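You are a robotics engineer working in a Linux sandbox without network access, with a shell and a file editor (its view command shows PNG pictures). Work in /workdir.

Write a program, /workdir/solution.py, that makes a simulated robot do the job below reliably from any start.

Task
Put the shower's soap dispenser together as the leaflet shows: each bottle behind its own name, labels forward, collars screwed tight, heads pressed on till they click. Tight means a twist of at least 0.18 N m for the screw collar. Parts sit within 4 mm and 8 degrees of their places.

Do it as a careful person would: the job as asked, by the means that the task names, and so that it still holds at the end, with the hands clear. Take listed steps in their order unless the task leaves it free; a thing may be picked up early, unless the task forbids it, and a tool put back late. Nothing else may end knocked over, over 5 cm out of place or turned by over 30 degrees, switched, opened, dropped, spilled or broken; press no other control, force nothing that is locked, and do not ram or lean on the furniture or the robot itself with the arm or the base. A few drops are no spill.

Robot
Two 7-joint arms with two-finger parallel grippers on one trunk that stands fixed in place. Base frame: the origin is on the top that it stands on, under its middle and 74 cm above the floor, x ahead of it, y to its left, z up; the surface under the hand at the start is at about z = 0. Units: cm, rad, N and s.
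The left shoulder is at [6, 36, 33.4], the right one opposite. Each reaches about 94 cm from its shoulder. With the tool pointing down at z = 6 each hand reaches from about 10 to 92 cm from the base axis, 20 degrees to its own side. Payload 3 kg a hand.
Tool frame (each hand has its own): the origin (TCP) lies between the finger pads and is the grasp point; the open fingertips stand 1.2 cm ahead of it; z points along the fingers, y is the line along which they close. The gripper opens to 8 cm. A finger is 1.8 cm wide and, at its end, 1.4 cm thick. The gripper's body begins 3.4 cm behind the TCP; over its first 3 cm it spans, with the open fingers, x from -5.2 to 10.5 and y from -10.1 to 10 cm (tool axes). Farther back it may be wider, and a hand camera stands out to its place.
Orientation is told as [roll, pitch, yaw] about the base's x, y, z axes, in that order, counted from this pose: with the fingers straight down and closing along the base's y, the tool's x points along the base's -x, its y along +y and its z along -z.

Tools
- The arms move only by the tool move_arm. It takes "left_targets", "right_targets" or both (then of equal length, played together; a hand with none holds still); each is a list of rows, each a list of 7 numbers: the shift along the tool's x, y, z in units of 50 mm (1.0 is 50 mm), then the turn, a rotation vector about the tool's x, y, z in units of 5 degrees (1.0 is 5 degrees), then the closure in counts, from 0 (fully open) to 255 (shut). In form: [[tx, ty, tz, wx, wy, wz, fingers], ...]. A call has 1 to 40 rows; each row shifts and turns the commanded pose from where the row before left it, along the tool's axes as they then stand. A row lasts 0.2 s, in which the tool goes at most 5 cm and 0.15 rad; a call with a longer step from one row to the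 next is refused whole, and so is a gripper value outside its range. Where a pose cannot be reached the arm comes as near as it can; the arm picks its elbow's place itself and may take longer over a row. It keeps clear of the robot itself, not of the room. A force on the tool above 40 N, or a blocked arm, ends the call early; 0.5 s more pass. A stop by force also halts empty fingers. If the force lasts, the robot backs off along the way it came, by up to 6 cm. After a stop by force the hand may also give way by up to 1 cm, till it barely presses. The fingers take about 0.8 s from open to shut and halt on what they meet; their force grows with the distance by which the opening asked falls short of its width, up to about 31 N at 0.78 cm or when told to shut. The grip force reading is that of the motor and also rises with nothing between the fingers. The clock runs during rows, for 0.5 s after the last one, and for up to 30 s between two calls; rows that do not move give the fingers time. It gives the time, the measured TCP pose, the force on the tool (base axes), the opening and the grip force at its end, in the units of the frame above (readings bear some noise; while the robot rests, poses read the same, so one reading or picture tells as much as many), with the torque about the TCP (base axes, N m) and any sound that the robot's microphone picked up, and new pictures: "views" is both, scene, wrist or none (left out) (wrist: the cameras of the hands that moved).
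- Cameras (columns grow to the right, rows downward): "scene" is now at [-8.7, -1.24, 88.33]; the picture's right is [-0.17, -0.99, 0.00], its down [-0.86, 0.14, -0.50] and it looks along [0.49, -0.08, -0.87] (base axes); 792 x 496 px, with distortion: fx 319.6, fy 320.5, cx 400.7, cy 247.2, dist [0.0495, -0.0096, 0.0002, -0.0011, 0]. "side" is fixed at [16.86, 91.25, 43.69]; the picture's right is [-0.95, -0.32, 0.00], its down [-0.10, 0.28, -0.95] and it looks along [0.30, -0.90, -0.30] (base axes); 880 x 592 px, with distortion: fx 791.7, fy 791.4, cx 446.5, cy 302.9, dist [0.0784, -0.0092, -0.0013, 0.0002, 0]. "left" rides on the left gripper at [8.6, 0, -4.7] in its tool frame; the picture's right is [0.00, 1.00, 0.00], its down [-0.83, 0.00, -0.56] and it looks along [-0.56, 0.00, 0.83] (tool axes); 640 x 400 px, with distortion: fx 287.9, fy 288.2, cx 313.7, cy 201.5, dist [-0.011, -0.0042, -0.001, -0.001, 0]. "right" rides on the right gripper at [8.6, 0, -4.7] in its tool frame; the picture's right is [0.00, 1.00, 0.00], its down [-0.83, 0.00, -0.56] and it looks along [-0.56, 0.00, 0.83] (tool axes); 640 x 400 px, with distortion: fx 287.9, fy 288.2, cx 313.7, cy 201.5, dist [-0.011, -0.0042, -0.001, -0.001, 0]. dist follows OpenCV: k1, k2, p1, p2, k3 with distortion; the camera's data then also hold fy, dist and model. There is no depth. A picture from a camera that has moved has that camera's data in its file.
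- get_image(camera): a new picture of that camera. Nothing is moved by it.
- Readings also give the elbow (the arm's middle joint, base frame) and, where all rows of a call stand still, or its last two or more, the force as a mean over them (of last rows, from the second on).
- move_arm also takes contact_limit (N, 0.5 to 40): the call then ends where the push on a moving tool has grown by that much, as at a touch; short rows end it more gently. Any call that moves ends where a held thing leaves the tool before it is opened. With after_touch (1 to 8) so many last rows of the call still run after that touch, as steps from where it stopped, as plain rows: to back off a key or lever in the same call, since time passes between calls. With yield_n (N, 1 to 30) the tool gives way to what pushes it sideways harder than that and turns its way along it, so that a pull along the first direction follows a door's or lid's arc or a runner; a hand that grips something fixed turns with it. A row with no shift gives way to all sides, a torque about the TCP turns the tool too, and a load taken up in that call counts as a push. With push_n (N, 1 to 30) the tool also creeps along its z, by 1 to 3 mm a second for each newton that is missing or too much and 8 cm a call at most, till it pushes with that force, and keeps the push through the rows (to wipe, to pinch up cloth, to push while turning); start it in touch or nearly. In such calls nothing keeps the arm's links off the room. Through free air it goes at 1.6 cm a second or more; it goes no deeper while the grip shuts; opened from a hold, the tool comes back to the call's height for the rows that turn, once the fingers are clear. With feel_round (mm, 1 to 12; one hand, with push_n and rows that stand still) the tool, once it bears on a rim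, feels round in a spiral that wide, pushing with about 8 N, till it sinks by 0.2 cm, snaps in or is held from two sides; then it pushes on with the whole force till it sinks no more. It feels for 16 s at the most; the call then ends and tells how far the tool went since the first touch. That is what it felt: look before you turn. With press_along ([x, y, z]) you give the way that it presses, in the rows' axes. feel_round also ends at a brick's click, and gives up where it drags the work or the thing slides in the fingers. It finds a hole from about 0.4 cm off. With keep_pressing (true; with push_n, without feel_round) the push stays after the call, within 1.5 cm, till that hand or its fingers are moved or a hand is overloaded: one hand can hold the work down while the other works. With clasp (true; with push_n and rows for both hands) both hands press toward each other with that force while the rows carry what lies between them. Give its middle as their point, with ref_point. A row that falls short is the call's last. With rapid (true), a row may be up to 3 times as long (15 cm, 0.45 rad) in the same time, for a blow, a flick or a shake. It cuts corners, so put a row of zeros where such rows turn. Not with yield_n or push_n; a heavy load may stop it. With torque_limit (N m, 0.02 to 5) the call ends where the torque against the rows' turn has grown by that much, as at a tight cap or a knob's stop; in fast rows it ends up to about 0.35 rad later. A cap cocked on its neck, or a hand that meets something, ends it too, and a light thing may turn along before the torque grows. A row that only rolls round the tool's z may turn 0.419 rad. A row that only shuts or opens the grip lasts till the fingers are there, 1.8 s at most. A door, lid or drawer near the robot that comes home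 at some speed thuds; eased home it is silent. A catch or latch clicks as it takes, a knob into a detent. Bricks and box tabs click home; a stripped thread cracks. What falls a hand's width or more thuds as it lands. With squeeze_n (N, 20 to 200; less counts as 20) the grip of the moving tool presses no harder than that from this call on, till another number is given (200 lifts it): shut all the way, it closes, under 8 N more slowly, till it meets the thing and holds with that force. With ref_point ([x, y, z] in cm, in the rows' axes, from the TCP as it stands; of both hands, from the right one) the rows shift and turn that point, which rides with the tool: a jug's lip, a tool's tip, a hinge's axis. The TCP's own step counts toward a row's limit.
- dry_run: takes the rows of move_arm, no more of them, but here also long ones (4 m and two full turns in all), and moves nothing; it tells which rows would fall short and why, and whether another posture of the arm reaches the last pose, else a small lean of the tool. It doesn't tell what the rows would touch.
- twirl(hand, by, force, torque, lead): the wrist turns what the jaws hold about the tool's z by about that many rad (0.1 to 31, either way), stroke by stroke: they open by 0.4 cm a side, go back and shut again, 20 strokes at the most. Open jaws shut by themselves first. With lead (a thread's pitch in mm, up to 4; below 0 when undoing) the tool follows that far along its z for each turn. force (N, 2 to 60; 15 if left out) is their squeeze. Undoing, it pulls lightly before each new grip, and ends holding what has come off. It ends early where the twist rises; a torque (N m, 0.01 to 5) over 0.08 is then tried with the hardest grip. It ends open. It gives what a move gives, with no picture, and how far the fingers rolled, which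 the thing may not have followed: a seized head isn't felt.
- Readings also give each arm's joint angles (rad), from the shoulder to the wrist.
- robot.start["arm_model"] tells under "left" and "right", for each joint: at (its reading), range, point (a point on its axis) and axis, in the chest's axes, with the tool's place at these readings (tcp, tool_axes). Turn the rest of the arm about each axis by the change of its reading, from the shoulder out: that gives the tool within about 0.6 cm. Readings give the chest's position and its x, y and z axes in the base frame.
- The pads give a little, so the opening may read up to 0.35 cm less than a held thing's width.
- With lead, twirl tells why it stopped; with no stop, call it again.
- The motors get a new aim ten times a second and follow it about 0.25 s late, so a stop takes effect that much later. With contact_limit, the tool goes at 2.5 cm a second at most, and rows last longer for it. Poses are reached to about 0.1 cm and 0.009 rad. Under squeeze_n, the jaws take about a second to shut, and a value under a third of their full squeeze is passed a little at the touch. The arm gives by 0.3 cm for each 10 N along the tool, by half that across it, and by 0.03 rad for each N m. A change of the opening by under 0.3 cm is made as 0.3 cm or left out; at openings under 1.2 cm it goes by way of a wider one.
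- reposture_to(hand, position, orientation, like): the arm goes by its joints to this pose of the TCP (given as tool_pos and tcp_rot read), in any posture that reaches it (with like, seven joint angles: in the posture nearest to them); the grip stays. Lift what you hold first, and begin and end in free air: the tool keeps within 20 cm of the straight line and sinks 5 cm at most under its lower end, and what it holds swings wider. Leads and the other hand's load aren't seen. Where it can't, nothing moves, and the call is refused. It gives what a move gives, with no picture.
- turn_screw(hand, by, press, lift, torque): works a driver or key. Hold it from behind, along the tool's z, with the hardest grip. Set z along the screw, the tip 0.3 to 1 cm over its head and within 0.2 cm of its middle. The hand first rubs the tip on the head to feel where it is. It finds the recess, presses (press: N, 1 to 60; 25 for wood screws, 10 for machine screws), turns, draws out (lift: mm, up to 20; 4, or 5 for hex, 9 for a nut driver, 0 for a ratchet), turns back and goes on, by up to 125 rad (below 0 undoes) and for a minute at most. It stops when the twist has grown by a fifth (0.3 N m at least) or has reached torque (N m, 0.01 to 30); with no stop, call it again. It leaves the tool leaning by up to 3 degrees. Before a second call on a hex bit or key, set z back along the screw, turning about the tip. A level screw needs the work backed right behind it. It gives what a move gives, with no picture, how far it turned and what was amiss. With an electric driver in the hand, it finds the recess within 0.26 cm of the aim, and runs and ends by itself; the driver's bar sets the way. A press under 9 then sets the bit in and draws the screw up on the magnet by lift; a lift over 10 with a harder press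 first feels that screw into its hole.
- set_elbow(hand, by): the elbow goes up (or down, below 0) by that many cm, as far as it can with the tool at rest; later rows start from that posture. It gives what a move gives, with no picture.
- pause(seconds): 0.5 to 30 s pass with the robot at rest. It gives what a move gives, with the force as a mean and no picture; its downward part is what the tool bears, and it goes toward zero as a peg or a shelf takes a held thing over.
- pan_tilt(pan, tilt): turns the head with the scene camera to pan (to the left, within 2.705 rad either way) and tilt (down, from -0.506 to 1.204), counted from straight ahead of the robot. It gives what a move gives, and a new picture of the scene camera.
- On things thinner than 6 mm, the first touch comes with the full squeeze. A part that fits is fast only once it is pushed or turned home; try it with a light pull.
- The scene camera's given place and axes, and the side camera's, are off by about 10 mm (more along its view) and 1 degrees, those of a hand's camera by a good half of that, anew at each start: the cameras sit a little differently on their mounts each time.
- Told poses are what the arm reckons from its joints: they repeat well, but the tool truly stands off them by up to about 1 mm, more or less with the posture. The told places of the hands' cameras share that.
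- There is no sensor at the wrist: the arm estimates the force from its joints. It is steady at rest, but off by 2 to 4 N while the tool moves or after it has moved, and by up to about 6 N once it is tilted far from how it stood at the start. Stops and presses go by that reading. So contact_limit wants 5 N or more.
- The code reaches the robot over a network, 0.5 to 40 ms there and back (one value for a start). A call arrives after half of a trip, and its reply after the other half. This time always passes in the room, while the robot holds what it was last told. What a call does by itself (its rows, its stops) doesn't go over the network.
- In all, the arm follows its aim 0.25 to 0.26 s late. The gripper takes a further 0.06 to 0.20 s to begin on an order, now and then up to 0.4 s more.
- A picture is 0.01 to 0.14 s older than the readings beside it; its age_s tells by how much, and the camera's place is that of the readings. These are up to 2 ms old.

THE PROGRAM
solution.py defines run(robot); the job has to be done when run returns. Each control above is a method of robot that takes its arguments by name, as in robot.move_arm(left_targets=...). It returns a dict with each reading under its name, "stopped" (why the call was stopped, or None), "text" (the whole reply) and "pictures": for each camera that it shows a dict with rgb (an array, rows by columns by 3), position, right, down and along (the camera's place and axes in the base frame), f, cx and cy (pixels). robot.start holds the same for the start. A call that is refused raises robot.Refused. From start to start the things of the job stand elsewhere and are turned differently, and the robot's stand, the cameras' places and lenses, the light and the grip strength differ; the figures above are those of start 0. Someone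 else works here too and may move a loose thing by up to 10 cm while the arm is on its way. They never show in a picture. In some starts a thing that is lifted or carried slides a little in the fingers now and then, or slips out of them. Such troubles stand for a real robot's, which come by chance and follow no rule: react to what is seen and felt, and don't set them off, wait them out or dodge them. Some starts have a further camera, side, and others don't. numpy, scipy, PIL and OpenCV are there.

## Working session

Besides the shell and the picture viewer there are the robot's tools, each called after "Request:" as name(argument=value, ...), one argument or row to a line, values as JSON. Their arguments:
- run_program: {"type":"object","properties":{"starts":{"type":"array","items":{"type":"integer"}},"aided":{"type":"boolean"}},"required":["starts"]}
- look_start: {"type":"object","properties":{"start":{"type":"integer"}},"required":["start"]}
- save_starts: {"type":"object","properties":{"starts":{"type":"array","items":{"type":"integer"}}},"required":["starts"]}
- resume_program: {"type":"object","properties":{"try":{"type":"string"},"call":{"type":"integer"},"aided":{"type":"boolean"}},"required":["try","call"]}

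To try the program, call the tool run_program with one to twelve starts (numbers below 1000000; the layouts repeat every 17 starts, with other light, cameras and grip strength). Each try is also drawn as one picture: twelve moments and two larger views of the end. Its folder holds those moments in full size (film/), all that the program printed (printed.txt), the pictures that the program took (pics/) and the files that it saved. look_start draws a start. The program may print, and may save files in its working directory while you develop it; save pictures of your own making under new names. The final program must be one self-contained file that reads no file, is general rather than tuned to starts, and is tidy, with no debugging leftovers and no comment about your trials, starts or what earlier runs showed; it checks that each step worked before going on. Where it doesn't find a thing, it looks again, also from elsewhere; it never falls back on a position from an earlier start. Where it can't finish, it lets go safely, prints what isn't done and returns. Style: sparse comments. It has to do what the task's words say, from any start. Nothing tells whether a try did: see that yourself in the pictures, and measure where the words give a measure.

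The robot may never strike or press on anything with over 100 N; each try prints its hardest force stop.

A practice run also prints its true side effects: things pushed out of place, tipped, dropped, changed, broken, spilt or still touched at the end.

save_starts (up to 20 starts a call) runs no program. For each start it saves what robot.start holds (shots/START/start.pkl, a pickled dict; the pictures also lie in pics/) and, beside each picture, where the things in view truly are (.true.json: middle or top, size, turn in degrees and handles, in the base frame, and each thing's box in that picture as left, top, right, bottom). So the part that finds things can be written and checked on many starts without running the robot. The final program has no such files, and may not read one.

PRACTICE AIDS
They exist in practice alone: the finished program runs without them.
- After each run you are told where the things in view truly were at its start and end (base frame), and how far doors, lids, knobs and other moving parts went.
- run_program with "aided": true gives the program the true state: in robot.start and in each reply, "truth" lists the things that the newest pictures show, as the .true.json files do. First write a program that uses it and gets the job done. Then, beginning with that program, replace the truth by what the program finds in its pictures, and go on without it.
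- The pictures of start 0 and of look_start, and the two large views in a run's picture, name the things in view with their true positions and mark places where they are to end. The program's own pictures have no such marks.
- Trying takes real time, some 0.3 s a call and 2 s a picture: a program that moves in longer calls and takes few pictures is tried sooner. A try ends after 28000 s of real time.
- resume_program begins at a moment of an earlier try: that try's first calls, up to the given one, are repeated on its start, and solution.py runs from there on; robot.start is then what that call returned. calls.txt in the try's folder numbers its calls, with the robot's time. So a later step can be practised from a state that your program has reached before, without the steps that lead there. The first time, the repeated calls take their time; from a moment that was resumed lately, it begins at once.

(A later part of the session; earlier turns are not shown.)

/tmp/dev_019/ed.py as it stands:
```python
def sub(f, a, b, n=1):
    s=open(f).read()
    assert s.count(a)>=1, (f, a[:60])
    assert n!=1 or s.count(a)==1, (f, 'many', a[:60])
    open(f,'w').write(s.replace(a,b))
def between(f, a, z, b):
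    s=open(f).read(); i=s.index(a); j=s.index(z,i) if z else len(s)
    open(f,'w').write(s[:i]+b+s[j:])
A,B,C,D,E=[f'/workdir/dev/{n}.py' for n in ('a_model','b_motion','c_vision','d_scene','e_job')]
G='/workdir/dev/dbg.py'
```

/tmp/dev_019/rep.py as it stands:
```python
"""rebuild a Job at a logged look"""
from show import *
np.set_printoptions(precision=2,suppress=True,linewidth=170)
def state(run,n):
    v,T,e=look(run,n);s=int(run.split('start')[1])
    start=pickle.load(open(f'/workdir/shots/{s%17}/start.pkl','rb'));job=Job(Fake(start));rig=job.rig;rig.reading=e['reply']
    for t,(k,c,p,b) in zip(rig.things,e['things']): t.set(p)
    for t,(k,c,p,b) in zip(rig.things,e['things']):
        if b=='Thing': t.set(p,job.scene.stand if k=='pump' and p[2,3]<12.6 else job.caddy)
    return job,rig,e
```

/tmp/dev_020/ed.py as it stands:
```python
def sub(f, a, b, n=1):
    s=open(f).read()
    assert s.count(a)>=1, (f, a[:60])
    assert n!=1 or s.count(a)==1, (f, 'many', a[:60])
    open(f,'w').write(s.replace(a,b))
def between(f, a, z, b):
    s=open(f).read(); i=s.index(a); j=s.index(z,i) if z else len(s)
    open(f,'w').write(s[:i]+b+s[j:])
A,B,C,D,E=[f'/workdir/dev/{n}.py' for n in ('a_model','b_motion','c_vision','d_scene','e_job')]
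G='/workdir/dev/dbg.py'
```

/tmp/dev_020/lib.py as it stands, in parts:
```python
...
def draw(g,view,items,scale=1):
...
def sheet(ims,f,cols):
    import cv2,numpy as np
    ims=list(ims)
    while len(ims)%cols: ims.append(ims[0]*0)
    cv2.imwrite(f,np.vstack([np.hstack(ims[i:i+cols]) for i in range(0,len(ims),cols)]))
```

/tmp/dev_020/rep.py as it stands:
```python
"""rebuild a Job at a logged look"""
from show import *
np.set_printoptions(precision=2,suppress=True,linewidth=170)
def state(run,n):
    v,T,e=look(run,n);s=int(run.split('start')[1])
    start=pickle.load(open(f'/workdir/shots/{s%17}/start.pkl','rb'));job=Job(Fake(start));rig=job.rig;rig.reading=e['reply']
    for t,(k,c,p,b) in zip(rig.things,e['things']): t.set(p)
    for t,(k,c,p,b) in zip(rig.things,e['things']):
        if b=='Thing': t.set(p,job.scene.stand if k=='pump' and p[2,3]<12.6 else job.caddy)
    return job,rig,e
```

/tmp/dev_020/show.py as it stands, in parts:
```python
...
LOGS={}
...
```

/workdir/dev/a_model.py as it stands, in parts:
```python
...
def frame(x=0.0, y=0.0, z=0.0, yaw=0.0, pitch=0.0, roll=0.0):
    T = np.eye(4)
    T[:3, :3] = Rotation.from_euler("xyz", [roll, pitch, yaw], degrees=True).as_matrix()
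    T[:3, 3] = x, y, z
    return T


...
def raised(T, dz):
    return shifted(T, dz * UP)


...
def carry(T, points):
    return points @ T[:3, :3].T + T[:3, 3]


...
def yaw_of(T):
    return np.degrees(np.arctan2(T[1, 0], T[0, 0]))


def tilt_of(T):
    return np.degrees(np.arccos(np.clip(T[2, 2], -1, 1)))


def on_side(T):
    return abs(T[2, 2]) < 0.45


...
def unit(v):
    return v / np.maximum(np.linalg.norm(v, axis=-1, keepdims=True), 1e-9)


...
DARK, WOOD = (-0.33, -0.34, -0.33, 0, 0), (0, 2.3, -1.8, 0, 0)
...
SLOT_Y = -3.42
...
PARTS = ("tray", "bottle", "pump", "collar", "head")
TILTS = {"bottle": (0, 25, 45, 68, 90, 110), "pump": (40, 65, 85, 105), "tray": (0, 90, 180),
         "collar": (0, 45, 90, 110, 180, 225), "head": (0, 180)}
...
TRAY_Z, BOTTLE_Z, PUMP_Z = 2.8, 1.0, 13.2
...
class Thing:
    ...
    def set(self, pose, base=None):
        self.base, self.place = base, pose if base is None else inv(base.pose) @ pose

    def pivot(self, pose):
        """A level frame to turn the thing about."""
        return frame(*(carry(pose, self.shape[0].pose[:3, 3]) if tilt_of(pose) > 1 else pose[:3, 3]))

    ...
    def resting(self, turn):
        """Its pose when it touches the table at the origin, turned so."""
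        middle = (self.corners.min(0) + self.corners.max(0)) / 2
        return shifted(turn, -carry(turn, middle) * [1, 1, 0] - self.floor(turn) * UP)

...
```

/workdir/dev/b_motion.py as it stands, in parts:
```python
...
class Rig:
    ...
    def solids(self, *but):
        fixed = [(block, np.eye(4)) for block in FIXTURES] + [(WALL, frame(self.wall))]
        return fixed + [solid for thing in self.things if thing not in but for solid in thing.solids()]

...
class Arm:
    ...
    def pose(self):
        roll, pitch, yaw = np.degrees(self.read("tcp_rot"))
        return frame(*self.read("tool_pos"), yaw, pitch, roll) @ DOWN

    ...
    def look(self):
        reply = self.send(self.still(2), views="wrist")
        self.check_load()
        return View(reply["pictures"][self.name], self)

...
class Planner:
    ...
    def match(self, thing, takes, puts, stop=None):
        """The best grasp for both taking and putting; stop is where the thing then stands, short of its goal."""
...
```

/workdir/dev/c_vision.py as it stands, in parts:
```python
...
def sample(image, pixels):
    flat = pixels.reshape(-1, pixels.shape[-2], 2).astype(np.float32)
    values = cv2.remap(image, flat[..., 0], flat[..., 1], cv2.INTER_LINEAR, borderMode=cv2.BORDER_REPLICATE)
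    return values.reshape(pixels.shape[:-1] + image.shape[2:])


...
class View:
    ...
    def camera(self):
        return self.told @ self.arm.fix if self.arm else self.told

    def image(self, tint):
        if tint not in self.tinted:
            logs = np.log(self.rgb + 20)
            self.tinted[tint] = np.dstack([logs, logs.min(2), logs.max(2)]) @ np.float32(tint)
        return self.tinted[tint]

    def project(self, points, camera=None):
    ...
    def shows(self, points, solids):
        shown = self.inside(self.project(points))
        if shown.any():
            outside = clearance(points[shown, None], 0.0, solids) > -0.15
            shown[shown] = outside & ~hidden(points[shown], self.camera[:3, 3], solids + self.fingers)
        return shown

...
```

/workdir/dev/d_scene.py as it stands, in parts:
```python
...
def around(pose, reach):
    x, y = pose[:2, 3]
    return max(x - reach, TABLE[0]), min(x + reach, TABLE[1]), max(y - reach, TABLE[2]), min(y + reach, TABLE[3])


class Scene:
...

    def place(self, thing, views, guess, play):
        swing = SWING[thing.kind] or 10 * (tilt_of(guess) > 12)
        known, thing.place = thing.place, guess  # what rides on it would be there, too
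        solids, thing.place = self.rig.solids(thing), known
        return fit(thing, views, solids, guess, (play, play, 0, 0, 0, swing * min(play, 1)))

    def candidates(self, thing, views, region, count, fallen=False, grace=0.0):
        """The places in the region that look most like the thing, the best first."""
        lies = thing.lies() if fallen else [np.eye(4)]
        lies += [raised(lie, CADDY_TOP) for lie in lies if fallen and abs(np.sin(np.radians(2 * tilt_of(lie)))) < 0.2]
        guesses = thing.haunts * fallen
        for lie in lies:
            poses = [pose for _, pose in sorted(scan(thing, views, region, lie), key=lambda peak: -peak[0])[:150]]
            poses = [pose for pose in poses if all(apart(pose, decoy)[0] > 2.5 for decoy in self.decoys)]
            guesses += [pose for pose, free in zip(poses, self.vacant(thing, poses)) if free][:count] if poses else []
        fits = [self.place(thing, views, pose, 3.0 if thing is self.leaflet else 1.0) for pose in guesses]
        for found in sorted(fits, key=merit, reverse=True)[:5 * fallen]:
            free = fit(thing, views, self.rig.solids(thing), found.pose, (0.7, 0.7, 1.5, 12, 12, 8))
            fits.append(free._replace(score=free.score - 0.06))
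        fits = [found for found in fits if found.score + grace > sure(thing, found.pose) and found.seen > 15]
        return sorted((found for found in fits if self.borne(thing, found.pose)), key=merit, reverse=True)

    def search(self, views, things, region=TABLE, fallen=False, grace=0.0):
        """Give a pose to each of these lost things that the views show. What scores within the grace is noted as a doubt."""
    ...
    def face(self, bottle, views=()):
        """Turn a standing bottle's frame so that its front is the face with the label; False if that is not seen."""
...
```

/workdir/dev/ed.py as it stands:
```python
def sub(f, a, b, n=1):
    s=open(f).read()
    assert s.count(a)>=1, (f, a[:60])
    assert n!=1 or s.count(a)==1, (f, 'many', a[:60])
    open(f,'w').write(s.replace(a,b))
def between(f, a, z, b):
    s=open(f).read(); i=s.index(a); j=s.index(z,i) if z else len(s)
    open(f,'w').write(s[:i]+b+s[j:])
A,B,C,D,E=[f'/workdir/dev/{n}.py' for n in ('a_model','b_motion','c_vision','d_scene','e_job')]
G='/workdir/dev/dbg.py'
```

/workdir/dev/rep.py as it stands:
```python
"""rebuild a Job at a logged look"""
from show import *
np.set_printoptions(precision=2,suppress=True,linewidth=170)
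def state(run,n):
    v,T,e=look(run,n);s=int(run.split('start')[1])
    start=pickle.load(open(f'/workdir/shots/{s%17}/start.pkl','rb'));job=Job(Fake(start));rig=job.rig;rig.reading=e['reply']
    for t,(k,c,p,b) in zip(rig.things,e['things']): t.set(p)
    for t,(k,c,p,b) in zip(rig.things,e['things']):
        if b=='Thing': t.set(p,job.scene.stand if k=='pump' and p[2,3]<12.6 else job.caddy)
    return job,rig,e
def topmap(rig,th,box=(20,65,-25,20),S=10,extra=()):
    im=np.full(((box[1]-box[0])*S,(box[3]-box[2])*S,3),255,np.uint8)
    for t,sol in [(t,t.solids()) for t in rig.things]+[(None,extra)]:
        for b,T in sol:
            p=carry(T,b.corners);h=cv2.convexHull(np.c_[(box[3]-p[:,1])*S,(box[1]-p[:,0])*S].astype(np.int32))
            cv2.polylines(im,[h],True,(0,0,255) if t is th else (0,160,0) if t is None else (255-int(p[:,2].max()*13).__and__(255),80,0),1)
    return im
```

```bash
cd /workdir && for s in 0 2 6 11; do echo == $s; grep -E "STATE|DROP|FOUND|> examine|> search" runs/057_start$s/log.txt | cut -c1-170 | head -24; done
```

```text
== 0
[  22.7 c12] > search 4 views ['leaflet'][]
[  65.2 c27] > search 4 views ['leaflet'][('leaflet', [68.0, 25.6, 13.3], -88.0, 0)]
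[  65.2 c27] > search 10 views ['stand', 'green bottle', 'orange bottle', 'blue bottle', 'tray', 'pump', 'pump', 'pump', 'collar', 'collar', 'collar', 'head', 'head', 'he
[ 104.9 c39] PRINT STATE 0 [0. 0. 1.] [([23.5, -9.1, 1.1], -56.0, 0)]
[ 135.1 c55] PRINT DROP [22.  -8.9 20.8] roll 0 [0. 0. 1.]
[ 142.7 c62] > search 1 views ['tray'][('drip tray', [22.1, -9.1, 1.1], -60.0, 0)]
[ 142.7 c62]   FOUND tray centre [22.3 -8.9  0. ] tilt 0
[ 142.7 c62] > examine tray [22.3 -8.9  0. ] tilt 0
[ 158.2 c68] > search 3 views ['tray'][('drip tray', [22.1, -9.1, 1.1], -60.0, 0)]
[ 158.2 c68]   FOUND tray centre [22.1 -9.3  1.9] tilt 90
[ 158.2 c68] PRINT STATE 90 [-0.9 -0.5  0. ] [([22.1, -9.1, 1.1], -60.0, 0)]
[ 183.4 c77] > examine tray [26.2 -6.9  1.9] tilt 90
[ 197.2 c86] > search 3 views ['tray'][('drip tray', [22.1, -9.1, 1.1], -60.0, 0)]
[ 197.2 c86]   FOUND tray centre [22.1 -9.   0. ] tilt 0
[ 197.2 c86] PRINT STATE 0 [0. 0. 1.] [([22.1, -9.1, 1.1], -60.0, 0)]
[ 216.4 c98] PRINT DROP [22.  -8.9 14.7] roll 0 [-0. -0.  1.]
[ 224.3 c105] > search 1 views ['tray'][('drip tray', [22.3, -9.0, 1.1], -59.0, 0)]
[ 224.3 c105]   FOUND tray centre [44.2 -4.3  3.6] tilt 0
[ 224.3 c105] > examine tray [44.2 -4.3  3.6] tilt 0
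[ 240.8 c111] > search 3 views ['tray'][('drip tray', [22.3, -9.0, 1.1], -59.0, 0)]
[ 240.8 c111]   FOUND tray centre [22.4 -8.9  1.1] tilt 2
[ 240.8 c111] PRINT STATE 2 [-0. -0.  1.] [([22.3, -9.0, 1.1], -59.0, 0)]
[ 259.9 c123] PRINT DROP [22.  -9.  15.8] roll 0 [-0. -0.  1.]
[ 267.9 c130] > search 1 views ['tray'][('drip tray', [21.8, -9.2, 1.1], -58.0, 0)]
== 2
[  21.9 c12] > search 4 views ['leaflet'][]
[  60.5 c27] > search 4 views ['leaflet'][]
[  60.5 c27] > search 10 views ['leaflet', 'stand', 'green bottle', 'orange bottle', 'blue bottle', 'tray', 'pump', 'pump', 'pump', 'collar', 'collar', 'collar', 'head', 
[  79.0 c29] > search 1 views ['leaflet'][('leaflet', [62.8, 15.9, 13.3], -100.0, 0)]
[ 112.1 c41] PRINT STATE 0 [0. 0. 1.] [([19.0, -18.7, 1.1], 26.0, 0)]
[ 147.6 c59] PRINT DROP [ 19.2 -19.1  13.4] roll 0 [-0.  0.  1.]
[ 160.5 c68] > search 1 views ['tray'][('drip tray', [20.6, -20.6, 1.1], 71.0, 0)]
[ 160.5 c68]   FOUND tray centre [ 20.6 -20.7   0.6] tilt 179
[ 160.5 c68] > examine tray [ 20.6 -20.7   1.7] tilt 179
[ 183.2 c77] > search 3 views ['tray'][('drip tray', [20.6, -20.6, 1.1], 71.0, 0)]
[ 193.4 c79] > search 2 views ['tray'][('drip tray', [20.6, -20.6, 1.1], 71.0, 0)]
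[ 198.6 c81] > search 2 views ['tray'][('drip tray', [20.6, -20.6, 1.1], 71.0, 0)]
[ 203.4 c83] > search 2 views ['tray'][('drip tray', [20.6, -20.6, 1.1], 71.0, 0)]
[ 208.1 c85] > search 2 views ['tray'][('drip tray', [20.6, -20.6, 1.1], 71.0, 0)]
[ 212.3 c87] > search 2 views ['tray'][('drip tray', [20.6, -20.6, 1.1], 71.0, 0)]
[ 217.1 c89] > search 2 views ['tray'][('drip tray', [20.6, -20.6, 1.1], 71.0, 0)]
[ 217.1 c89]   FOUND tray centre [ 22.2 -15.4   0. ] tilt 0
[ 217.1 c89] > examine tray [ 22.2 -15.4   0. ] tilt 0
[ 230.1 c95] > search 3 views ['tray'][('drip tray', [20.6, -20.6, 1.1], 71.0, 0)]
[ 238.1 c97] > search 2 views ['tray'][('drip tray', [20.6, -20.6, 1.1], 71.0, 0)]
[ 245.2 c100] > search 2 views ['tray'][('drip tray', [20.6, -20.6, 1.1], 71.0, 0)]
[ 245.2 c100]   FOUND tray centre [ 44.3 -25.2   1.9] tilt 90
[ 245.2 c100] > examine tray [ 44.2 -26.2   1.9] tilt 90
[ 257.7 c106] > search 3 views ['tray'][('drip tray', [20.6, -20.6, 1.1], 71.0, 0)]
== 6
[  25.5 c14] > search 4 views ['leaflet'][]
[  67.4 c30] > search 4 views ['leaflet'][('leaflet', [69.1, 12.9, 13.3], -93.0, 0)]
[  67.4 c30] > search 10 views ['stand', 'green bottle', 'orange bottle', 'blue bottle', 'tray', 'pump', 'pump', 'pump', 'collar', 'collar', 'collar', 'head', 'head', 'he
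[  83.5 c32] > search 1 views ['orange bottle'][('orange dispenser bottle', [27.1, 12.4, 6.1], -88.0, 0)]
[ 111.5 c44] PRINT STATE 0 [0. 0. 1.] [([27.8, -12.8, 1.1], -115.0, 0)]
[ 140.6 c61] PRINT DROP [ 28.1 -12.   20.5] roll 0 [-0. -0.  1.]
[ 148.3 c68] > search 1 views ['tray'][('drip tray', [25.4, -10.4, 1.9], -121.0, 90)]
[ 148.3 c68]   FOUND tray centre [ 25.3 -10.2   1.9] tilt 88
[ 148.3 c68] > examine tray [ 26.2 -10.7   1.8] tilt 88
[ 161.7 c74] > search 3 views ['tray'][('drip tray', [25.4, -10.4, 1.9], -121.0, 90)]
[ 161.7 c74]   FOUND tray centre [ 25.5 -10.2   1.9] tilt 90
[ 161.7 c74] PRINT STATE 90 [-0.9  0.5  0. ] [([25.4, -10.4, 1.9], -121.0, 90)]
[ 186.6 c83] > examine tray [ 29.4 -12.7   1.9] tilt 90
[ 203.9 c92] > search 3 views ['tray'][('drip tray', [27.9, -11.8, 1.9], -122.0, 90)]
[ 203.9 c92]   FOUND tray centre [ 27.9 -11.8   1.9] tilt 90
[ 203.9 c92] PRINT STATE 90 [-0.9  0.5  0. ] [([27.9, -11.8, 1.9], -122.0, 90)]
[ 226.5 c101] > examine tray [ 31.9 -14.2   1.9] tilt 90
[ 239.7 c110] > search 3 views ['tray'][('drip tray', [30.6, -13.5, 1.1], -122.0, 0)]
[ 239.7 c110]   FOUND tray centre [ 30.6 -13.4   1.9] tilt 90
[ 239.7 c110] PRINT STATE 90 [-0.9  0.5  0. ] [([30.6, -13.5, 1.1], -122.0, 0)]
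[ 268.1 c119] > examine tray [ 35.5 -16.5   1.9] tilt 90
[ 283.4 c128] > search 3 views ['tray'][('drip tray', [30.6, -13.5, 1.1], -122.0, 0)]
[ 283.4 c128]   FOUND tray centre [ 30.6 -13.5   0. ] tilt 0
[ 283.4 c128] PRINT STATE 0 [0. 0. 1.] [([30.6, -13.5, 1.1], -122.0, 0)]
== 11
[  25.5 c17] > search 4 views ['leaflet'][]
[  64.0 c33] > search 4 views ['leaflet'][]
[  64.0 c33] > search 10 views ['leaflet', 'stand', 'green bottle', 'orange bottle', 'blue bottle', 'tray', 'pump', 'pump', 'pump', 'collar', 'collar', 'collar', 'head', 
[ 119.5 c49] PRINT STATE 0 [0. 0. 1.] [([24.0, -9.6, 1.1], -127.0, 0)]
[ 148.8 c69] PRINT DROP [34.  -8.9 20. ] roll 0 [-0.  0.  1.]
[ 157.1 c76] > search 1 views ['tray'][('drip tray', [34.0, -9.0, 1.1], -121.0, 0)]
[ 157.1 c76]   FOUND tray centre [34.3 -8.9  0. ] tilt 0
[ 157.1 c76] > examine tray [34.3 -8.9  0. ] tilt 0
[ 170.4 c82] > search 3 views ['tray'][('drip tray', [34.0, -9.0, 1.1], -121.0, 0)]
[ 170.4 c82]   FOUND tray centre [34.1 -9.   0. ] tilt 0
[ 170.4 c82] PRINT STATE 0 [0. 0. 1.] [([34.0, -9.0, 1.1], -121.0, 0)]
[ 188.9 c95] PRINT DROP [34.  -9.1 11.1] roll 0 [ 0. -0.  1.]
[ 198.1 c102] > search 1 views ['tray'][('drip tray', [34.0, -9.1, 1.1], -120.0, 0)]
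[ 198.1 c102]   FOUND tray centre [57.7 -6.7  1.9] tilt 87
[ 198.1 c102] > examine tray [57.7 -5.6  1.9] tilt 87
[ 211.3 c108] > search 3 views ['tray'][('drip tray', [34.0, -9.1, 1.1], -120.0, 0)]
[ 217.6 c110] > search 2 views ['tray'][('drip tray', [34.0, -9.1, 1.1], -120.0, 0)]
[ 217.6 c110]   FOUND tray centre [34.1 -8.9  0. ] tilt 0
[ 217.6 c110] > examine tray [34.1 -8.9  0. ] tilt 0
[ 231.0 c116] > search 3 views ['tray'][('drip tray', [34.0, -9.1, 1.1], -120.0, 0)]
[ 239.2 c118] > search 2 views ['tray'][('drip tray', [34.0, -9.1, 1.1], -120.0, 0)]
[ 244.0 c121] > search 2 views ['tray'][('drip tray', [34.0, -9.1, 1.1], -120.0, 0)]
[ 248.6 c123] > search 2 views ['tray'][('drip tray', [34.0, -9.1, 1.1], -120.0, 0)]
[ 253.5 c125] > search 2 views ['tray'][('drip tray', [34.0, -9.1, 1.1], -120.0, 0)]
```

```bash
cd /workdir/dev && cat lib.py | head -60; cat > ty1.py <<'E'
from rep import *
import re
def cases():
    out=[]
    for s in (0,2,6,11):
        run=f'057_start{s}';look(run,0);L=LOGS[run];ex=None
        for l in open(f'/workdir/runs/{run}/log.txt'):
            m=re.match(r"\[.* c(\d+)\] > search (\d) views \['tray'\]\[\('drip tray', (\[.*?\]), (\S+), (\d+)\)",l)
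            if m:
                c,k=int(m[1]),int(m[2]);ns=[i for i,e in enumerate(L) if e['call']<=c][-k:]
                out.append((run,c,ns,eval(m[3]),float(m[4]),int(m[5]),ex));ex=None
            m=re.match(r"\[.* c(\d+)\] > examine tray \[(.*?)\]",l)
            if m: ex=np.array(m[2].split(),float)
    return out
if __name__=='__main__':
    C=cases();print(len(C),sum(c[6] is not None for c in C))
    for run,c,ns,ctr,yaw,tilt,ex in C:
        if ex is None or np.hypot(*(ex[:2]-ctr[:2]))>8: continue
        job,rig,e=state(run,ns[-1]);sc=job.scene;t=sc.tray;t.set(None);V=[look(run,n)[0] for n in ns]
        r=[]
        for roll in (0,90,-90,180):
            g=frame(*ctr[:2],0,yaw)@t.resting(frame(roll=roll));f=sc.place(t,V,g,1.0);r.append(f"{f.score:.2f}/{f.seen}")
        print(run,c,tilt,ctr[:2],r)
E
python ty1.py
```

```text
import pickle,json,time,sys,glob,os
def load_parts(g,*names):
    for n in names: exec(compile(open(f'/workdir/dev/{n}.py').read(),n,'exec'),g)
class Fake:
    class Refused(Exception): pass
    def __init__(s,start): s.start=start
def true_things(g,T):
    import numpy as np
    frame=g['frame'];out=[]
    def Thing(k,P,c=None):
        t=g['Thing'](k,c);t.set(P);return t
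    for t in T:
        n=t['name'];c=t['centre'];z=t['foot_top_z'][0];P=frame(c[0],c[1],z,t['yaw'])
        if 'caddy' in n: th=Thing('caddy',P)
        elif 'tray' in n: th=Thing('tray',P)
        elif 'bottle' in n: th=Thing('bottle',P,n.split()[0])
        elif 'dip pump' in n: th=Thing('pump',P@frame(z=10.8))
        elif 'collar' in n: th=Thing('collar',P)
        elif 'head' in n: th=Thing('head',P@frame(y=1.5))
        elif 'stand' in n: th=Thing('stand',P)
        elif 'leaflet' in n: th=Thing('leaflet',P)
        else: continue
        th.tilt=t['tilt'];out.append(th)
    return out
def layout(s):
    seen=[]
    for f in sorted(glob.glob(f'/workdir/shots/{s%17}/pics/*.true.json')):
        for t in json.load(open(f))['things']:
            if not any(u['name']==t['name'] and u['centre']==t['centre'] for u in seen): seen.append(t)
    return seen
class FakeArm:
    def __init__(s,name):
        import numpy as np
        s.name=name;s.fix=np.eye(4);s.width=8.0
def dataset(g,path):
    L=pickle.load(open(path,'rb'));arms={h:FakeArm(h) for h in ('left','right')};views=[];seen=[]
    for tag,h,pic,r in L:
        arms[h].width=r[h+'_width'];v=g['View'](pic,arms[h]);v.tag=tag;v.reply=r;views.append(v)
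        for t in r.get('truth',[]):
            if not any(u['name']==t['name'] and u['centre']==t['centre'] for u in seen): seen.append(t)
    return views,true_things(g,seen),arms
def draw(g,view,items,scale=1):
    import cv2,numpy as np
    im=cv2.resize(view.lens['rgb'][...,::-1].copy(),None,fx=scale,fy=scale,interpolation=cv2.INTER_CUBIC)
    for thing,pose,solids in items:
        e=g['edges_in'](view,thing,pose,solids)
        if not len(e.points): continue
        px=view.project(g['carry'](pose,e.points));o,c=g['measure'](view,e,px)
        for p,oo,cc in zip(px,o,c):
            q=((p+.5)*scale-.5).round().astype(int);im[max(q[1]-scale//2,0):q[1]+1,max(q[0]-scale//2,0):q[0]+1]=(0,255,0) if cc>.5 and abs(oo)<1.3 else (0,0,255)
    return im
def sheet(ims,f,cols):
    import cv2,numpy as np
    ims=list(ims)
    while len(ims)%cols: ims.append(ims[0]*0)
    cv2.imwrite(f,np.vstack([np.hstack(ims[i:i+cols]) for i in range(0,len(ims),cols)]))
124 56
057_start0 68 0 [22.1, -9.1] ['0.62/352', '0.78/348', '0.78/348', '0.62/352']
057_start0 86 0 [22.1, -9.1] ['0.86/329', '0.58/329', '0.58/329', '0.86/329']
057_start0 161 0 [22.2, -9.2] ['0.59/352', '0.79/347', '0.79/347', '0.59/352']
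057_start0 179 0 [22.2, -9.2] ['0.83/328', '0.59/328', '0.59/328', '0.83/328']
057_start0 229 0 [21.8, -9.1] ['0.62/352', '0.79/347', '0.79/347', '0.62/352']
057_start0 249 0 [21.8, -9.1] ['0.84/353', '0.44/349', '0.44/349', '0.84/353']
057_start0 296 0 [20.7, -3.8] ['0.61/336', '0.33/329', '0.33/329', '0.61/336']
057_start0 317 0 [18.3, -2.1] ['0.56/337', '0.26/329', '0.26/329', '0.56/337']
057_start0 358 0 [21.2, -4.3] ['0.61/345', '0.36/339', '0.36/339', '0.61/345']
057_start2 77 0 [20.6, -20.6] ['0.54/338', '0.39/332', '0.39/332', '0.54/338']
057_start2 95 0 [20.6, -20.6] ['0.64/339', '0.50/331', '0.50/331', '0.64/339']
057_start2 140 0 [20.6, -20.6] ['0.66/280', '0.37/274', '0.37/274', '0.66/280']
057_start2 181 0 [19.1, -18.9] ['0.58/329', '0.32/322', '0.32/322', '0.58/329']
057_start2 201 0 [23.8, -21.3] ['0.70/335', '0.38/328', '0.38/328', '0.70/335']
057_start2 234 0 [19.0, -18.8] ['0.64/360', '0.36/352', '0.36/352', '0.64/360']
057_start2 273 0 [18.9, -18.4] ['0.67/338', '0.33/330', '0.33/330', '0.67/338']
057_start2 308 0 [19.2, -18.7] ['0.47/334', '0.40/328', '0.40/328', '0.47/334']
057_start2 321 0 [19.2, -18.7] ['0.60/360', '0.37/351', '0.37/351', '0.60/360']
057_start2 333 0 [19.2, -18.7] ['0.64/327', '0.50/318', '0.50/318', '0.64/327']
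057_start2 346 0 [19.2, -18.7] ['0.69/329', '0.50/320', '0.50/320', '0.69/329']
057_start2 366 0 [19.2, -18.7] ['0.58/327', '0.36/319', '0.36/319', '0.58/327']
057_start2 378 0 [19.2, -18.7] ['0.63/271', '0.47/265', '0.47/265', '0.63/271']
057_start2 406 0 [21.6, -22.2] ['0.81/319', '0.37/312', '0.37/312', '0.81/319']
057_start2 442 0 [19.3, -19.0] ['0.75/338', '0.46/332', '0.46/332', '0.75/338']
057_start2 475 0 [26.3, 26.1] ['0.79/339', '0.41/330', '0.41/330', '0.79/339']
057_start2 497 0 [30.6, 32.4] ['0.79/339', '0.49/336', '0.49/336', '0.79/339']
057_start2 529 0 [15.4, -15.6] ['0.55/340', '0.44/334', '0.44/334', '0.55/340']
057_start6 74 90 [25.4, -10.4] ['0.22/324', '0.81/319', '0.81/319', '0.22/324']
057_start6 92 90 [27.9, -11.8] ['0.25/323', '0.80/318', '0.80/318', '0.25/323']
057_start6 110 0 [30.6, -13.5] ['0.57/324', '0.55/317', '0.55/317', '0.57/324']
057_start6 128 0 [30.6, -13.5] ['0.60/326', '0.46/320', '0.46/320', '0.60/326']
057_start6 156 0 [28.0, -11.9] ['0.58/331', '0.57/325', '0.57/325', '0.58/331']
057_start6 176 0 [28.0, -11.9] ['0.70/353', '0.44/344', '0.44/344', '0.70/353']
057_start6 194 0 [29.7, -12.1] ['0.69/350', '0.24/343', '0.24/343', '0.69/350']
057_start6 224 0 [28.6, -11.9] ['0.59/330', '0.58/324', '0.58/324', '0.59/330']
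057_start6 244 0 [30.3, -10.5] ['0.51/330', '0.56/327', '0.56/327', '0.51/330']
057_start6 262 0 [31.0, -11.2] ['0.56/343', '0.56/337', '0.56/337', '0.56/343']
057_start6 291 0 [28.1, -11.8] ['0.74/329', '0.35/324', '0.35/324', '0.74/329']
057_start6 318 0 [28.1, -12.0] ['0.74/331', '0.34/327', '0.34/327', '0.74/331']
057_start6 346 0 [28.1, -12.0] ['0.73/328', '0.39/324', '0.39/324', '0.73/328']
057_start6 376 0 [24.8, 26.9] ['0.67/347', '0.44/341', '0.44/341', '0.67/347']
057_start6 422 0 [30.1, -7.6] ['0.65/370', '0.72/366', '0.72/366', '0.65/370']
057_start6 443 0 [23.2, -11.4] ['0.71/329', '0.38/324', '0.38/324', '0.71/329']
057_start11 82 0 [34.0, -9.0] ['0.57/335', '0.58/329', '0.58/329', '0.57/335']
057_start11 116 0 [34.0, -9.1] ['0.56/333', '0.59/329', '0.59/329', '0.56/333']
```

```bash
cd /workdir/dev && cat > ty2.py <<'E'
from ty1 import *
C={(c[0],c[1]):c for c in cases()};ims=[]
for key in (('057_start0',68),('057_start11',116),('057_start6',74)):
    run,c,ns,ctr,yaw,tilt,ex=C[key]
    job,rig,e=state(run,ns[-1]);sc=job.scene;t=sc.tray;t.set(None);V=[look(run,n)[0] for n in ns]
    f=sc.place(t,V,frame(*ctr[:2],0,yaw)@t.resting(frame(roll=tilt)),1.0)
    for v in V: ims.append(draw(globals(),v,[(t,f.pose,rig.solids(t))],2)[200:600,320:960])
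sheet(ims,'/workdir/v/a.png',3)
E
python ty2.py
```

```text
(no output)
```

View /workdir/v/a.png

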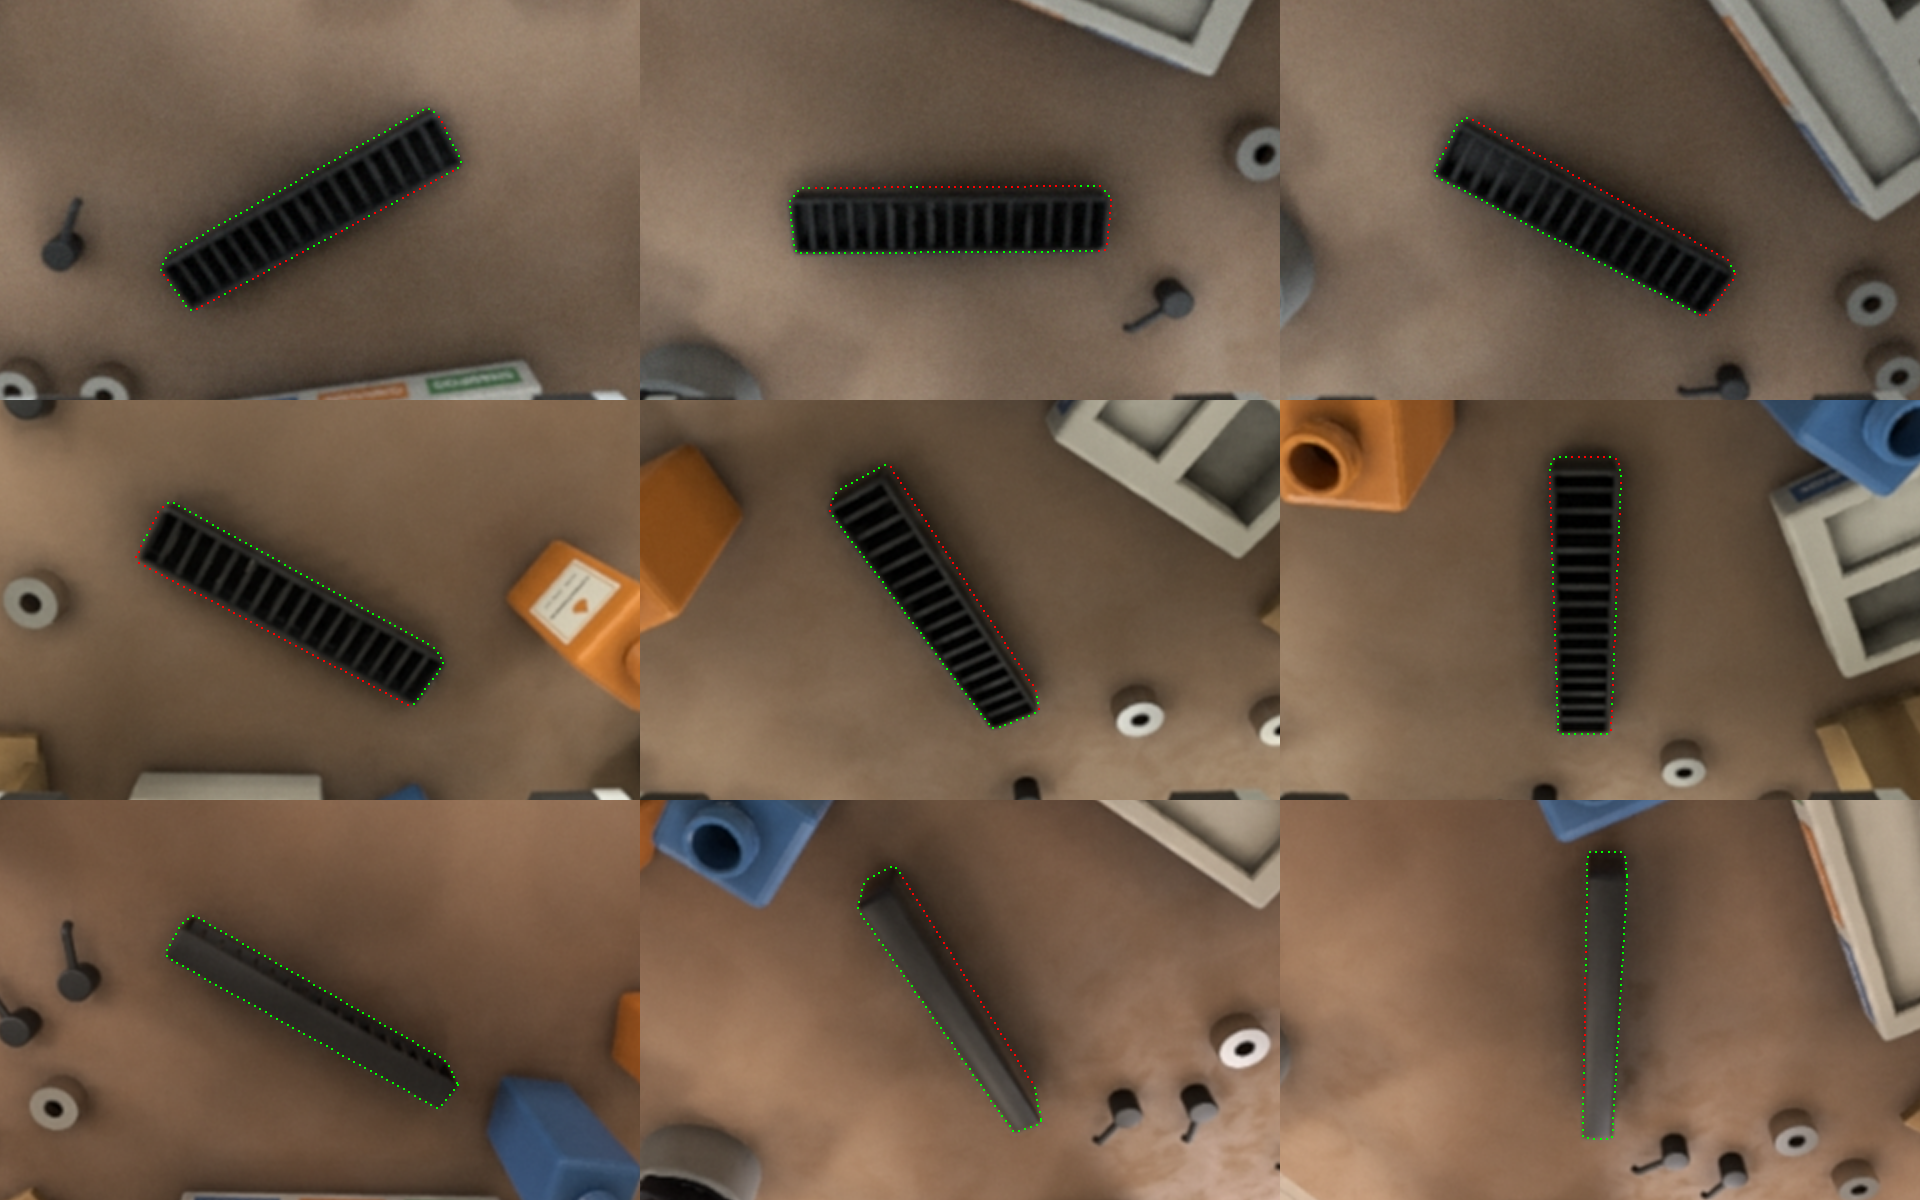

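```bash
cd /workdir/dev && cat > ty3.py <<'E'
from ty1 import *
xs=np.linspace(-8.5,8.5,120);P=np.arange(.8,1.5,.02)
def amp(v,face,solids):
    pts=np.array([carry(face,np.c_[xs,np.full(120,y),0*xs]) for y in (-.6,0,.6)])
    sh=v.shows(pts[1],solids)
    if sh.mean()<.5 or unit(v.camera[:3,3]-face[:3,3])@face[:3,2]<.1: return None
    l=sample(v.image(DARK),v.project(pts[:,sh])).mean(0);l=(l-np.polyval(np.polyfit(xs[sh],l,2),xs[sh]))
    a=np.abs(np.exp(2j*np.pi*xs[sh]/P[:,None])@l)*2/sh.sum()
    return f"{a.max():.2f}@{P[a.argmax()]:.2f}"
for run,c,ns,ctr,yaw,tilt,ex in cases()[::4]+[c for c in cases() if c[5]]:
    job,rig,e=state(run,ns[-1]);sc=job.scene;t=sc.tray;t.set(None);V=[look(run,n)[0] for n in ns];r=[]
    for roll in (0,90,-90):
        f=sc.place(t,V,frame(*ctr[:2],0,yaw)@t.resting(frame(roll=roll)),1.0);S=rig.solids(t)
        if roll==90: r.append([amp(v,frame(*f.pose[:2,3],3.8,yaw)@frame(y=-1.05),S) for v in V])
        if roll==0 or tilt: r.append([amp(v,f.pose@frame(z=2.1),S) for v in V])
    print(run[9:],c,tilt,[int(np.linalg.norm(v.camera[:3,3]-ctr)) for v in V],str(r).replace("'",""))
E
python ty3.py
```

```text
0 62 0 [37] [[0.40@1.24], [0.42@1.18]]
0 111 0 [34, 51, 52] [[0.41@1.24, 0.48@1.24, 0.45@1.24], [0.36@1.18, 0.34@1.18, 0.17@1.18]]
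0 161 0 [37, 37, 37] [[0.37@1.24, 0.38@1.24, 0.35@1.24], [0.32@1.18, 0.38@1.18, 0.33@1.18]]
0 223 0 [38] [[0.43@1.24], [0.44@1.18]]
0 283 0 [39, 54, 51] [[None, 0.24@1.24, 0.33@1.24], [0.37@1.18, 0.17@1.18, 0.31@1.18]]
0 317 0 [37, 37, 37] [[0.31@1.24, 0.50@1.24, 0.33@1.24], [0.35@1.18, 0.37@1.18, 0.37@1.18]]
0 352 0 [38, 42] [[0.32@1.24, 0.39@1.24], [0.28@1.18, 0.42@1.18]]
2 79 0 [37, 40] [[0.47@1.24, 0.34@1.24], [0.46@1.18, 0.26@1.20]]
2 87 0 [43, 46] [[None, 0.38@1.24], [None, 0.37@1.18]]
2 100 0 [80, 46] [[None, 0.70@1.24], [None, 0.70@1.20]]
2 121 0 [88, 51] [[None, None], [None, None]]
2 134 0 [77, 58] [[None, 0.41@1.24], [None, 0.41@1.18]]
2 146 0 [42, 50] [[0.46@1.24, 0.56@1.24], [0.46@1.20, 0.51@1.20]]
2 225 0 [37] [[0.29@1.24], [0.40@1.18]]
2 297 0 [37] [[0.28@1.24], [0.39@1.18]]
2 321 0 [36, 34, 34] [[0.35@1.24, 0.52@1.24, 0.46@1.24], [0.46@1.18, 0.38@1.18, 0.48@1.18]]
2 333 0 [38, 38, 39] [[0.28@1.24, 0.29@1.24, 0.49@1.24], [0.41@1.18, 0.44@1.18, 0.49@1.18]]
2 346 0 [37, 37, 39] [[0.28@1.24, 0.28@1.24, 0.46@1.24], [0.43@1.18, 0.43@1.18, 0.41@1.18]]
2 360 0 [40, 49] [[None, 0.68@1.24], [None, 0.56@1.20]]
2 378 0 [42, 44, 45] [[0.28@1.24, 0.48@1.24, 0.43@1.24], [0.33@1.20, 0.38@1.20, 0.40@1.20]]
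2 406 0 [37, 38, 38] [[0.27@1.24, 0.57@1.24, 0.53@1.24], [0.33@1.18, 0.51@1.18, 0.50@1.18]]
2 475 0 [37, 37, 37] [[0.29@1.24, 0.59@1.24, 0.30@1.24], [0.36@1.18, 0.39@1.18, 0.38@1.18]]
6 68 90 [36] [[0.00@0.90], [0.00@1.26], [None], [None]]
6 128 0 [36, 39, 37] [[0.40@1.24, 0.60@1.24, 0.56@1.24], [0.40@1.18, 0.33@1.18, 0.49@1.18]]
6 194 0 [35, 35, 36] [[0.38@1.24, 0.33@1.24, 0.66@1.24], [0.42@1.18, 0.39@1.18, 0.60@1.16]]
6 262 0 [37, 35, 35] [[0.43@1.24, 0.55@1.24, 0.54@1.24], [0.38@1.18, 0.46@1.16, 0.50@1.18]]
6 318 0 [35, 39, 38] [[0.40@1.24, 0.57@1.24, 0.50@1.24], [0.41@1.18, 0.54@1.18, 0.40@1.18]]
6 376 0 [37, 37, 37] [[0.33@1.24, 0.51@1.24, 0.37@1.24], [0.29@1.18, 0.38@1.16, 0.32@1.18]]
11 76 0 [37] [[0.43@1.24], [0.44@1.18]]
11 110 0 [48, 39] [[None, 0.42@1.24], [None, 0.36@1.18]]
11 123 0 [36, 42] [[0.26@1.24, 0.29@1.26], [0.35@1.18, 0.34@1.20]]
6 68 90 [36] [[0.00@0.90], [0.00@1.26], [None], [None]]
6 74 90 [37, 37, 37] [[0.02@1.26, 0.00@1.30, 0.00@1.28], [0.00@1.38, 0.00@1.44, 0.00@1.20], [0.05@1.18, None, None], [None, 0.00@1.30, None]]
6 92 90 [36, 37, 37] [[0.03@1.24, 0.00@1.40, 0.00@1.14], [0.00@0.92, 0.00@1.34, 0.00@1.46], [0.03@1.20, None, None], [None, 0.00@1.48, None]]
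```

```bash
cd /workdir/dev && cat > /tmp/p.py <<'E'
from ed import *
sub(A,'"tray": (0, 90, 180),','"tray": (0, 90),')
sub(D,'''    def place(self, thing, views, guess, play):''','''    def ribs(self, face, views):
        """How strongly ribs like the tray's show along a face."""
        xs, strongest = np.linspace(-8.5, 8.5, 120), 0.0
        points = carry(face, np.outer(xs, (1, 0, 0)))
        for view in views:
            shown = view.shows(points, self.rig.solids(self.tray))
            if shown.mean() > 0.5 and unit(view.camera[:3, 3] - face[:3, 3]) @ face[:3, 2] > 0.1:
                levels = sample(view.image(DARK), view.project(points[shown]))
                waves = np.exp(2j * np.pi * xs[shown] / np.linspace(1.14, 1.26, 7)[:, None])
                strongest = max(strongest, 2 * np.abs(waves @ (levels - levels.mean())).max() / shown.sum())
        return strongest

    def rib_score(self, pose, views):
        """A tray's outline is much the same on its side as upright; the ribs tell where its top is."""
        top = self.ribs(pose @ frame(z=2.1), views)
        if on_side(pose):
            upper = raised(self.tray.pivot(pose), 1.9) @ frame(yaw=yaw_of(pose))
            return min(2 * top, 0.1) - 0.5 * (self.ribs(upper, views) > 0.1)
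        return 0.3 if top > 0.1 else -0.2

    def place(self, thing, views, guess, play):''')
sub(D,'''        fits = [found for found in fits if found.score + grace > sure''','''        if thing is self.tray:
            fits += [found._replace(pose=found.pose @ frame(z=2.1, roll=180)) for found in fits if on_side(found.pose)]
            fits = [found._replace(score=found.score + self.rib_score(found.pose, views)) for found in fits]
        fits = [found for found in fits if found.score + grace > sure''')
E
PYTHONPATH=. python /tmp/p.py && cat > ty4.py <<'E'
from ty1 import *
bad=0;t0=time.time()
for run,c,ns,ctr,yaw,tilt,ex in cases():
    if ex is None and c%3: continue
    job,rig,e=state(run,ns[-1]);sc=job.scene;t=sc.tray;t.set(None);V=[look(run,n)[0] for n in ns];t.haunts=[sc.caddy.pose@frame(0,SLOT_Y,TRAY_Z)]
    if ex is not None: sc.search(V,[t],around(frame(*ex),8),fallen=True,grace=.12)
    else: sc.search(V,[t],around(V[-1].camera,36),fallen=True)
    if t.pose is None: r='none'+(' doubt' if sc.doubts else '')
    else:
        d=np.hypot(*(t.pivot(t.pose)[:2,3]-ctr[:2]));r='ok' if d<.6 and abs(tilt_of(t.pose)-tilt)<8 else f'BAD {d:.1f} {tilt_of(t.pose):.0f}'
        if tilt: r+=str(t.pose[:3,2].round(1))
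    print(run[9:],c,'ex' if ex is not None else 'rec','far' if ex is not None and np.hypot(*(ex[:2]-ctr[:2]))>8 else '',r,end=' | ',flush=True)
print(time.time()-t0)
E
timeout 570 python ty4.py
```

```text
0 68 ex  ok | 0 86 ex  ok | 0 105 rec  ok | 0 111 ex far none | 0 136 ex far none | 0 161 ex  ok | 0 179 ex  ok | 0 198 rec  ok | 0 204 ex far none | 0 229 ex  ok | 0 249 ex  ok | 0 283 ex far none | 0 285 rec  ok | 0 296 ex  ok | 0 317 ex  ok | 0 339 rec  ok | 0 345 ex far none | 0 358 ex  ok | 2 77 ex  ok | 2 81 rec  ok | 2 87 rec  ok | 2 95 ex  ok | 2 106 ex far none doubt | 2 108 rec  BAD 78.4 90 | 2 118 ex far none | 2 127 ex far none doubt | 2 129 rec  ok | 2 132 rec  none | 2 140 ex  ok | 2 144 rec  ok | 2 181 ex  ok | 2 201 ex  ok | 2 225 rec  BAD 4.0 0 | 2 234 ex  ok | 2 273 ex  ok | 2 297 rec  ok | 2 308 ex  ok | 2 315 rec  ok | 2 321 ex  ok | 2 327 rec  ok | 2 333 ex  ok | 2 346 ex  ok | 2 348 rec  none | 2 358 ex far none doubt | 2 360 rec  ok | 2 366 ex  ok | 2 372 rec  BAD 2.9 0 | 2 378 ex  ok | 2 384 rec  ok | 2 406 ex  ok | 2 442 ex  ok | 2 468 rec  ok | 2 475 ex  ok | 2 497 ex  ok | 2 529 ex  ok | 6 74 ex  ok[-0.9  0.5  0. ] | 6 92 ex  ok[-0.8  0.5 -0. ] | 6 110 ex  ok | 6 128 ex  ok | 6 150 rec  ok | 6 156 ex  ok | 6 176 ex  ok | 6 194 ex  ok | 6 224 ex  ok | 6 244 ex  ok | 6 262 ex  ok | 6 285 rec  ok | 6 291 ex  ok | 6 312 rec  BAD 4.0 5 | 6 318 ex  ok | 6 346 ex  ok | 6 376 ex  ok | 6 422 ex  ok | 6 443 ex  ok | 11 82 ex  ok | 11 102 rec  ok | 11 108 ex far BAD 28.1 94 | 11 116 ex  ok | 11 123 rec  ok | 11 133 ex far BAD 26.1 94 | 206.64067840576172
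```

```bash
cd /workdir/dev && cat > /tmp/p.py <<'E'
from ed import *
sub(D,"return min(2 * top, 0.1) - 0.5 * (self.ribs(upper, views) > 0.1)","return min(2 * top, 0.05) - (0.6 if self.ribs(upper, views) > 0.1 else 0.12)")
E
PYTHONPATH=. python /tmp/p.py && sed -i 's/    if ex is None and c%3: continue/    if not (tilt or run.endswith("11") or ex is not None and np.hypot(*(ex[:2]-ctr[:2]))>8): continue/; s/if tilt: r+=.*/r+=str(t.pose[:3,2].round(1))+str(round(sc.candidates(t,V,around(t.pose,8),3,True,.2)[0].score,2))/' ty4.py && timeout 570 python ty4.py; sed -n '/def cross/,/def park/p' b_motion.py
```

```text
0 111 ex far none | 0 136 ex far none | 0 204 ex far none | 0 283 ex far none | 0 345 ex far none | 2 106 ex far none | 2 118 ex far none | 2 127 ex far none | 2 358 ex far none | 6 68 rec  ok[-0.9  0.5  0. ]0.79 | 6 74 ex  ok[-0.9  0.5  0. ]0.74 | 6 92 ex  ok[-0.8  0.5 -0. ]0.73 | 11 76 rec  ok[0. 0. 1.]1.15 | 11 82 ex  ok[0. 0. 1.]0.83 | 11 102 rec  ok[0. 0. 1.]0.91 | 11 108 ex far none doubt | 11 110 rec  ok[-0.  0.  1.]0.97 | 11 116 ex  ok[0. 0. 1.]0.82 | 11 118 rec  ok[ 0. -0.  1.]0.91 | 11 121 rec  ok[ 0. -0.  1.]1.0 | 11 123 rec  ok[-0.  0.  1.]0.94 | 11 125 rec  ok[-0.  0.  1.]0.95 | 11 127 rec  ok[-0.  0.  1.]0.97 | 11 133 ex far none doubt | 84.81657290458679
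    def cross(self, goal, posture):
        """Where the arm will not swing across, it tries from higher up, and at last goes by a straight line."""
        self.surface()
        lowest = 0
        for last_try in 5 * [False] + [True]:
            way = self.route(goal, posture, lowest)
            if not way and (self.sidestep(6.0) or self.unwind(posture)):
                continue
            if not way:
                raise Slipped(f"no clear way for the {self.name} arm")
            lowest, (first, last), postures = way
            if apart(first, self.pose)[0] > 0.3 and not self.line(first):
                self.sidestep(6.0)
                continue
            if last_try or np.abs(postures[-1] - self.joints).max() < 0.25:
                there = self.can_reach(last) and self.line(last)
            elif np.abs(postures[0] - self.joints).max() > 0.7:
                continue
            else:
                there = self.swing(postures, last)
            if there and (apart(last, goal)[0] < 0.01 or self.approach(goal)):
                return
            lowest = self.pose[2, 3] + 6
        raise Slipped(f"the {self.name} hand did not get where it was to go")

    def visit(self, poses, extra=0.0):
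        """Go to the easiest of these poses, if any can be had."""
        costs, postures = self.rate(poses, 8.0, self.rig.obstacles(self.load), least=2.0)
        costs = costs + extra + 0.15 * np.abs(postures - self.joints).sum(1)
        for best in np.argsort(costs)[:3]:
            if np.isfinite(costs[best]):
                try:
                    self.travel(poses[best], postures[best])
                    return True
                except Slipped as trouble:
                    print(trouble)
        return False

    def park(self):
```

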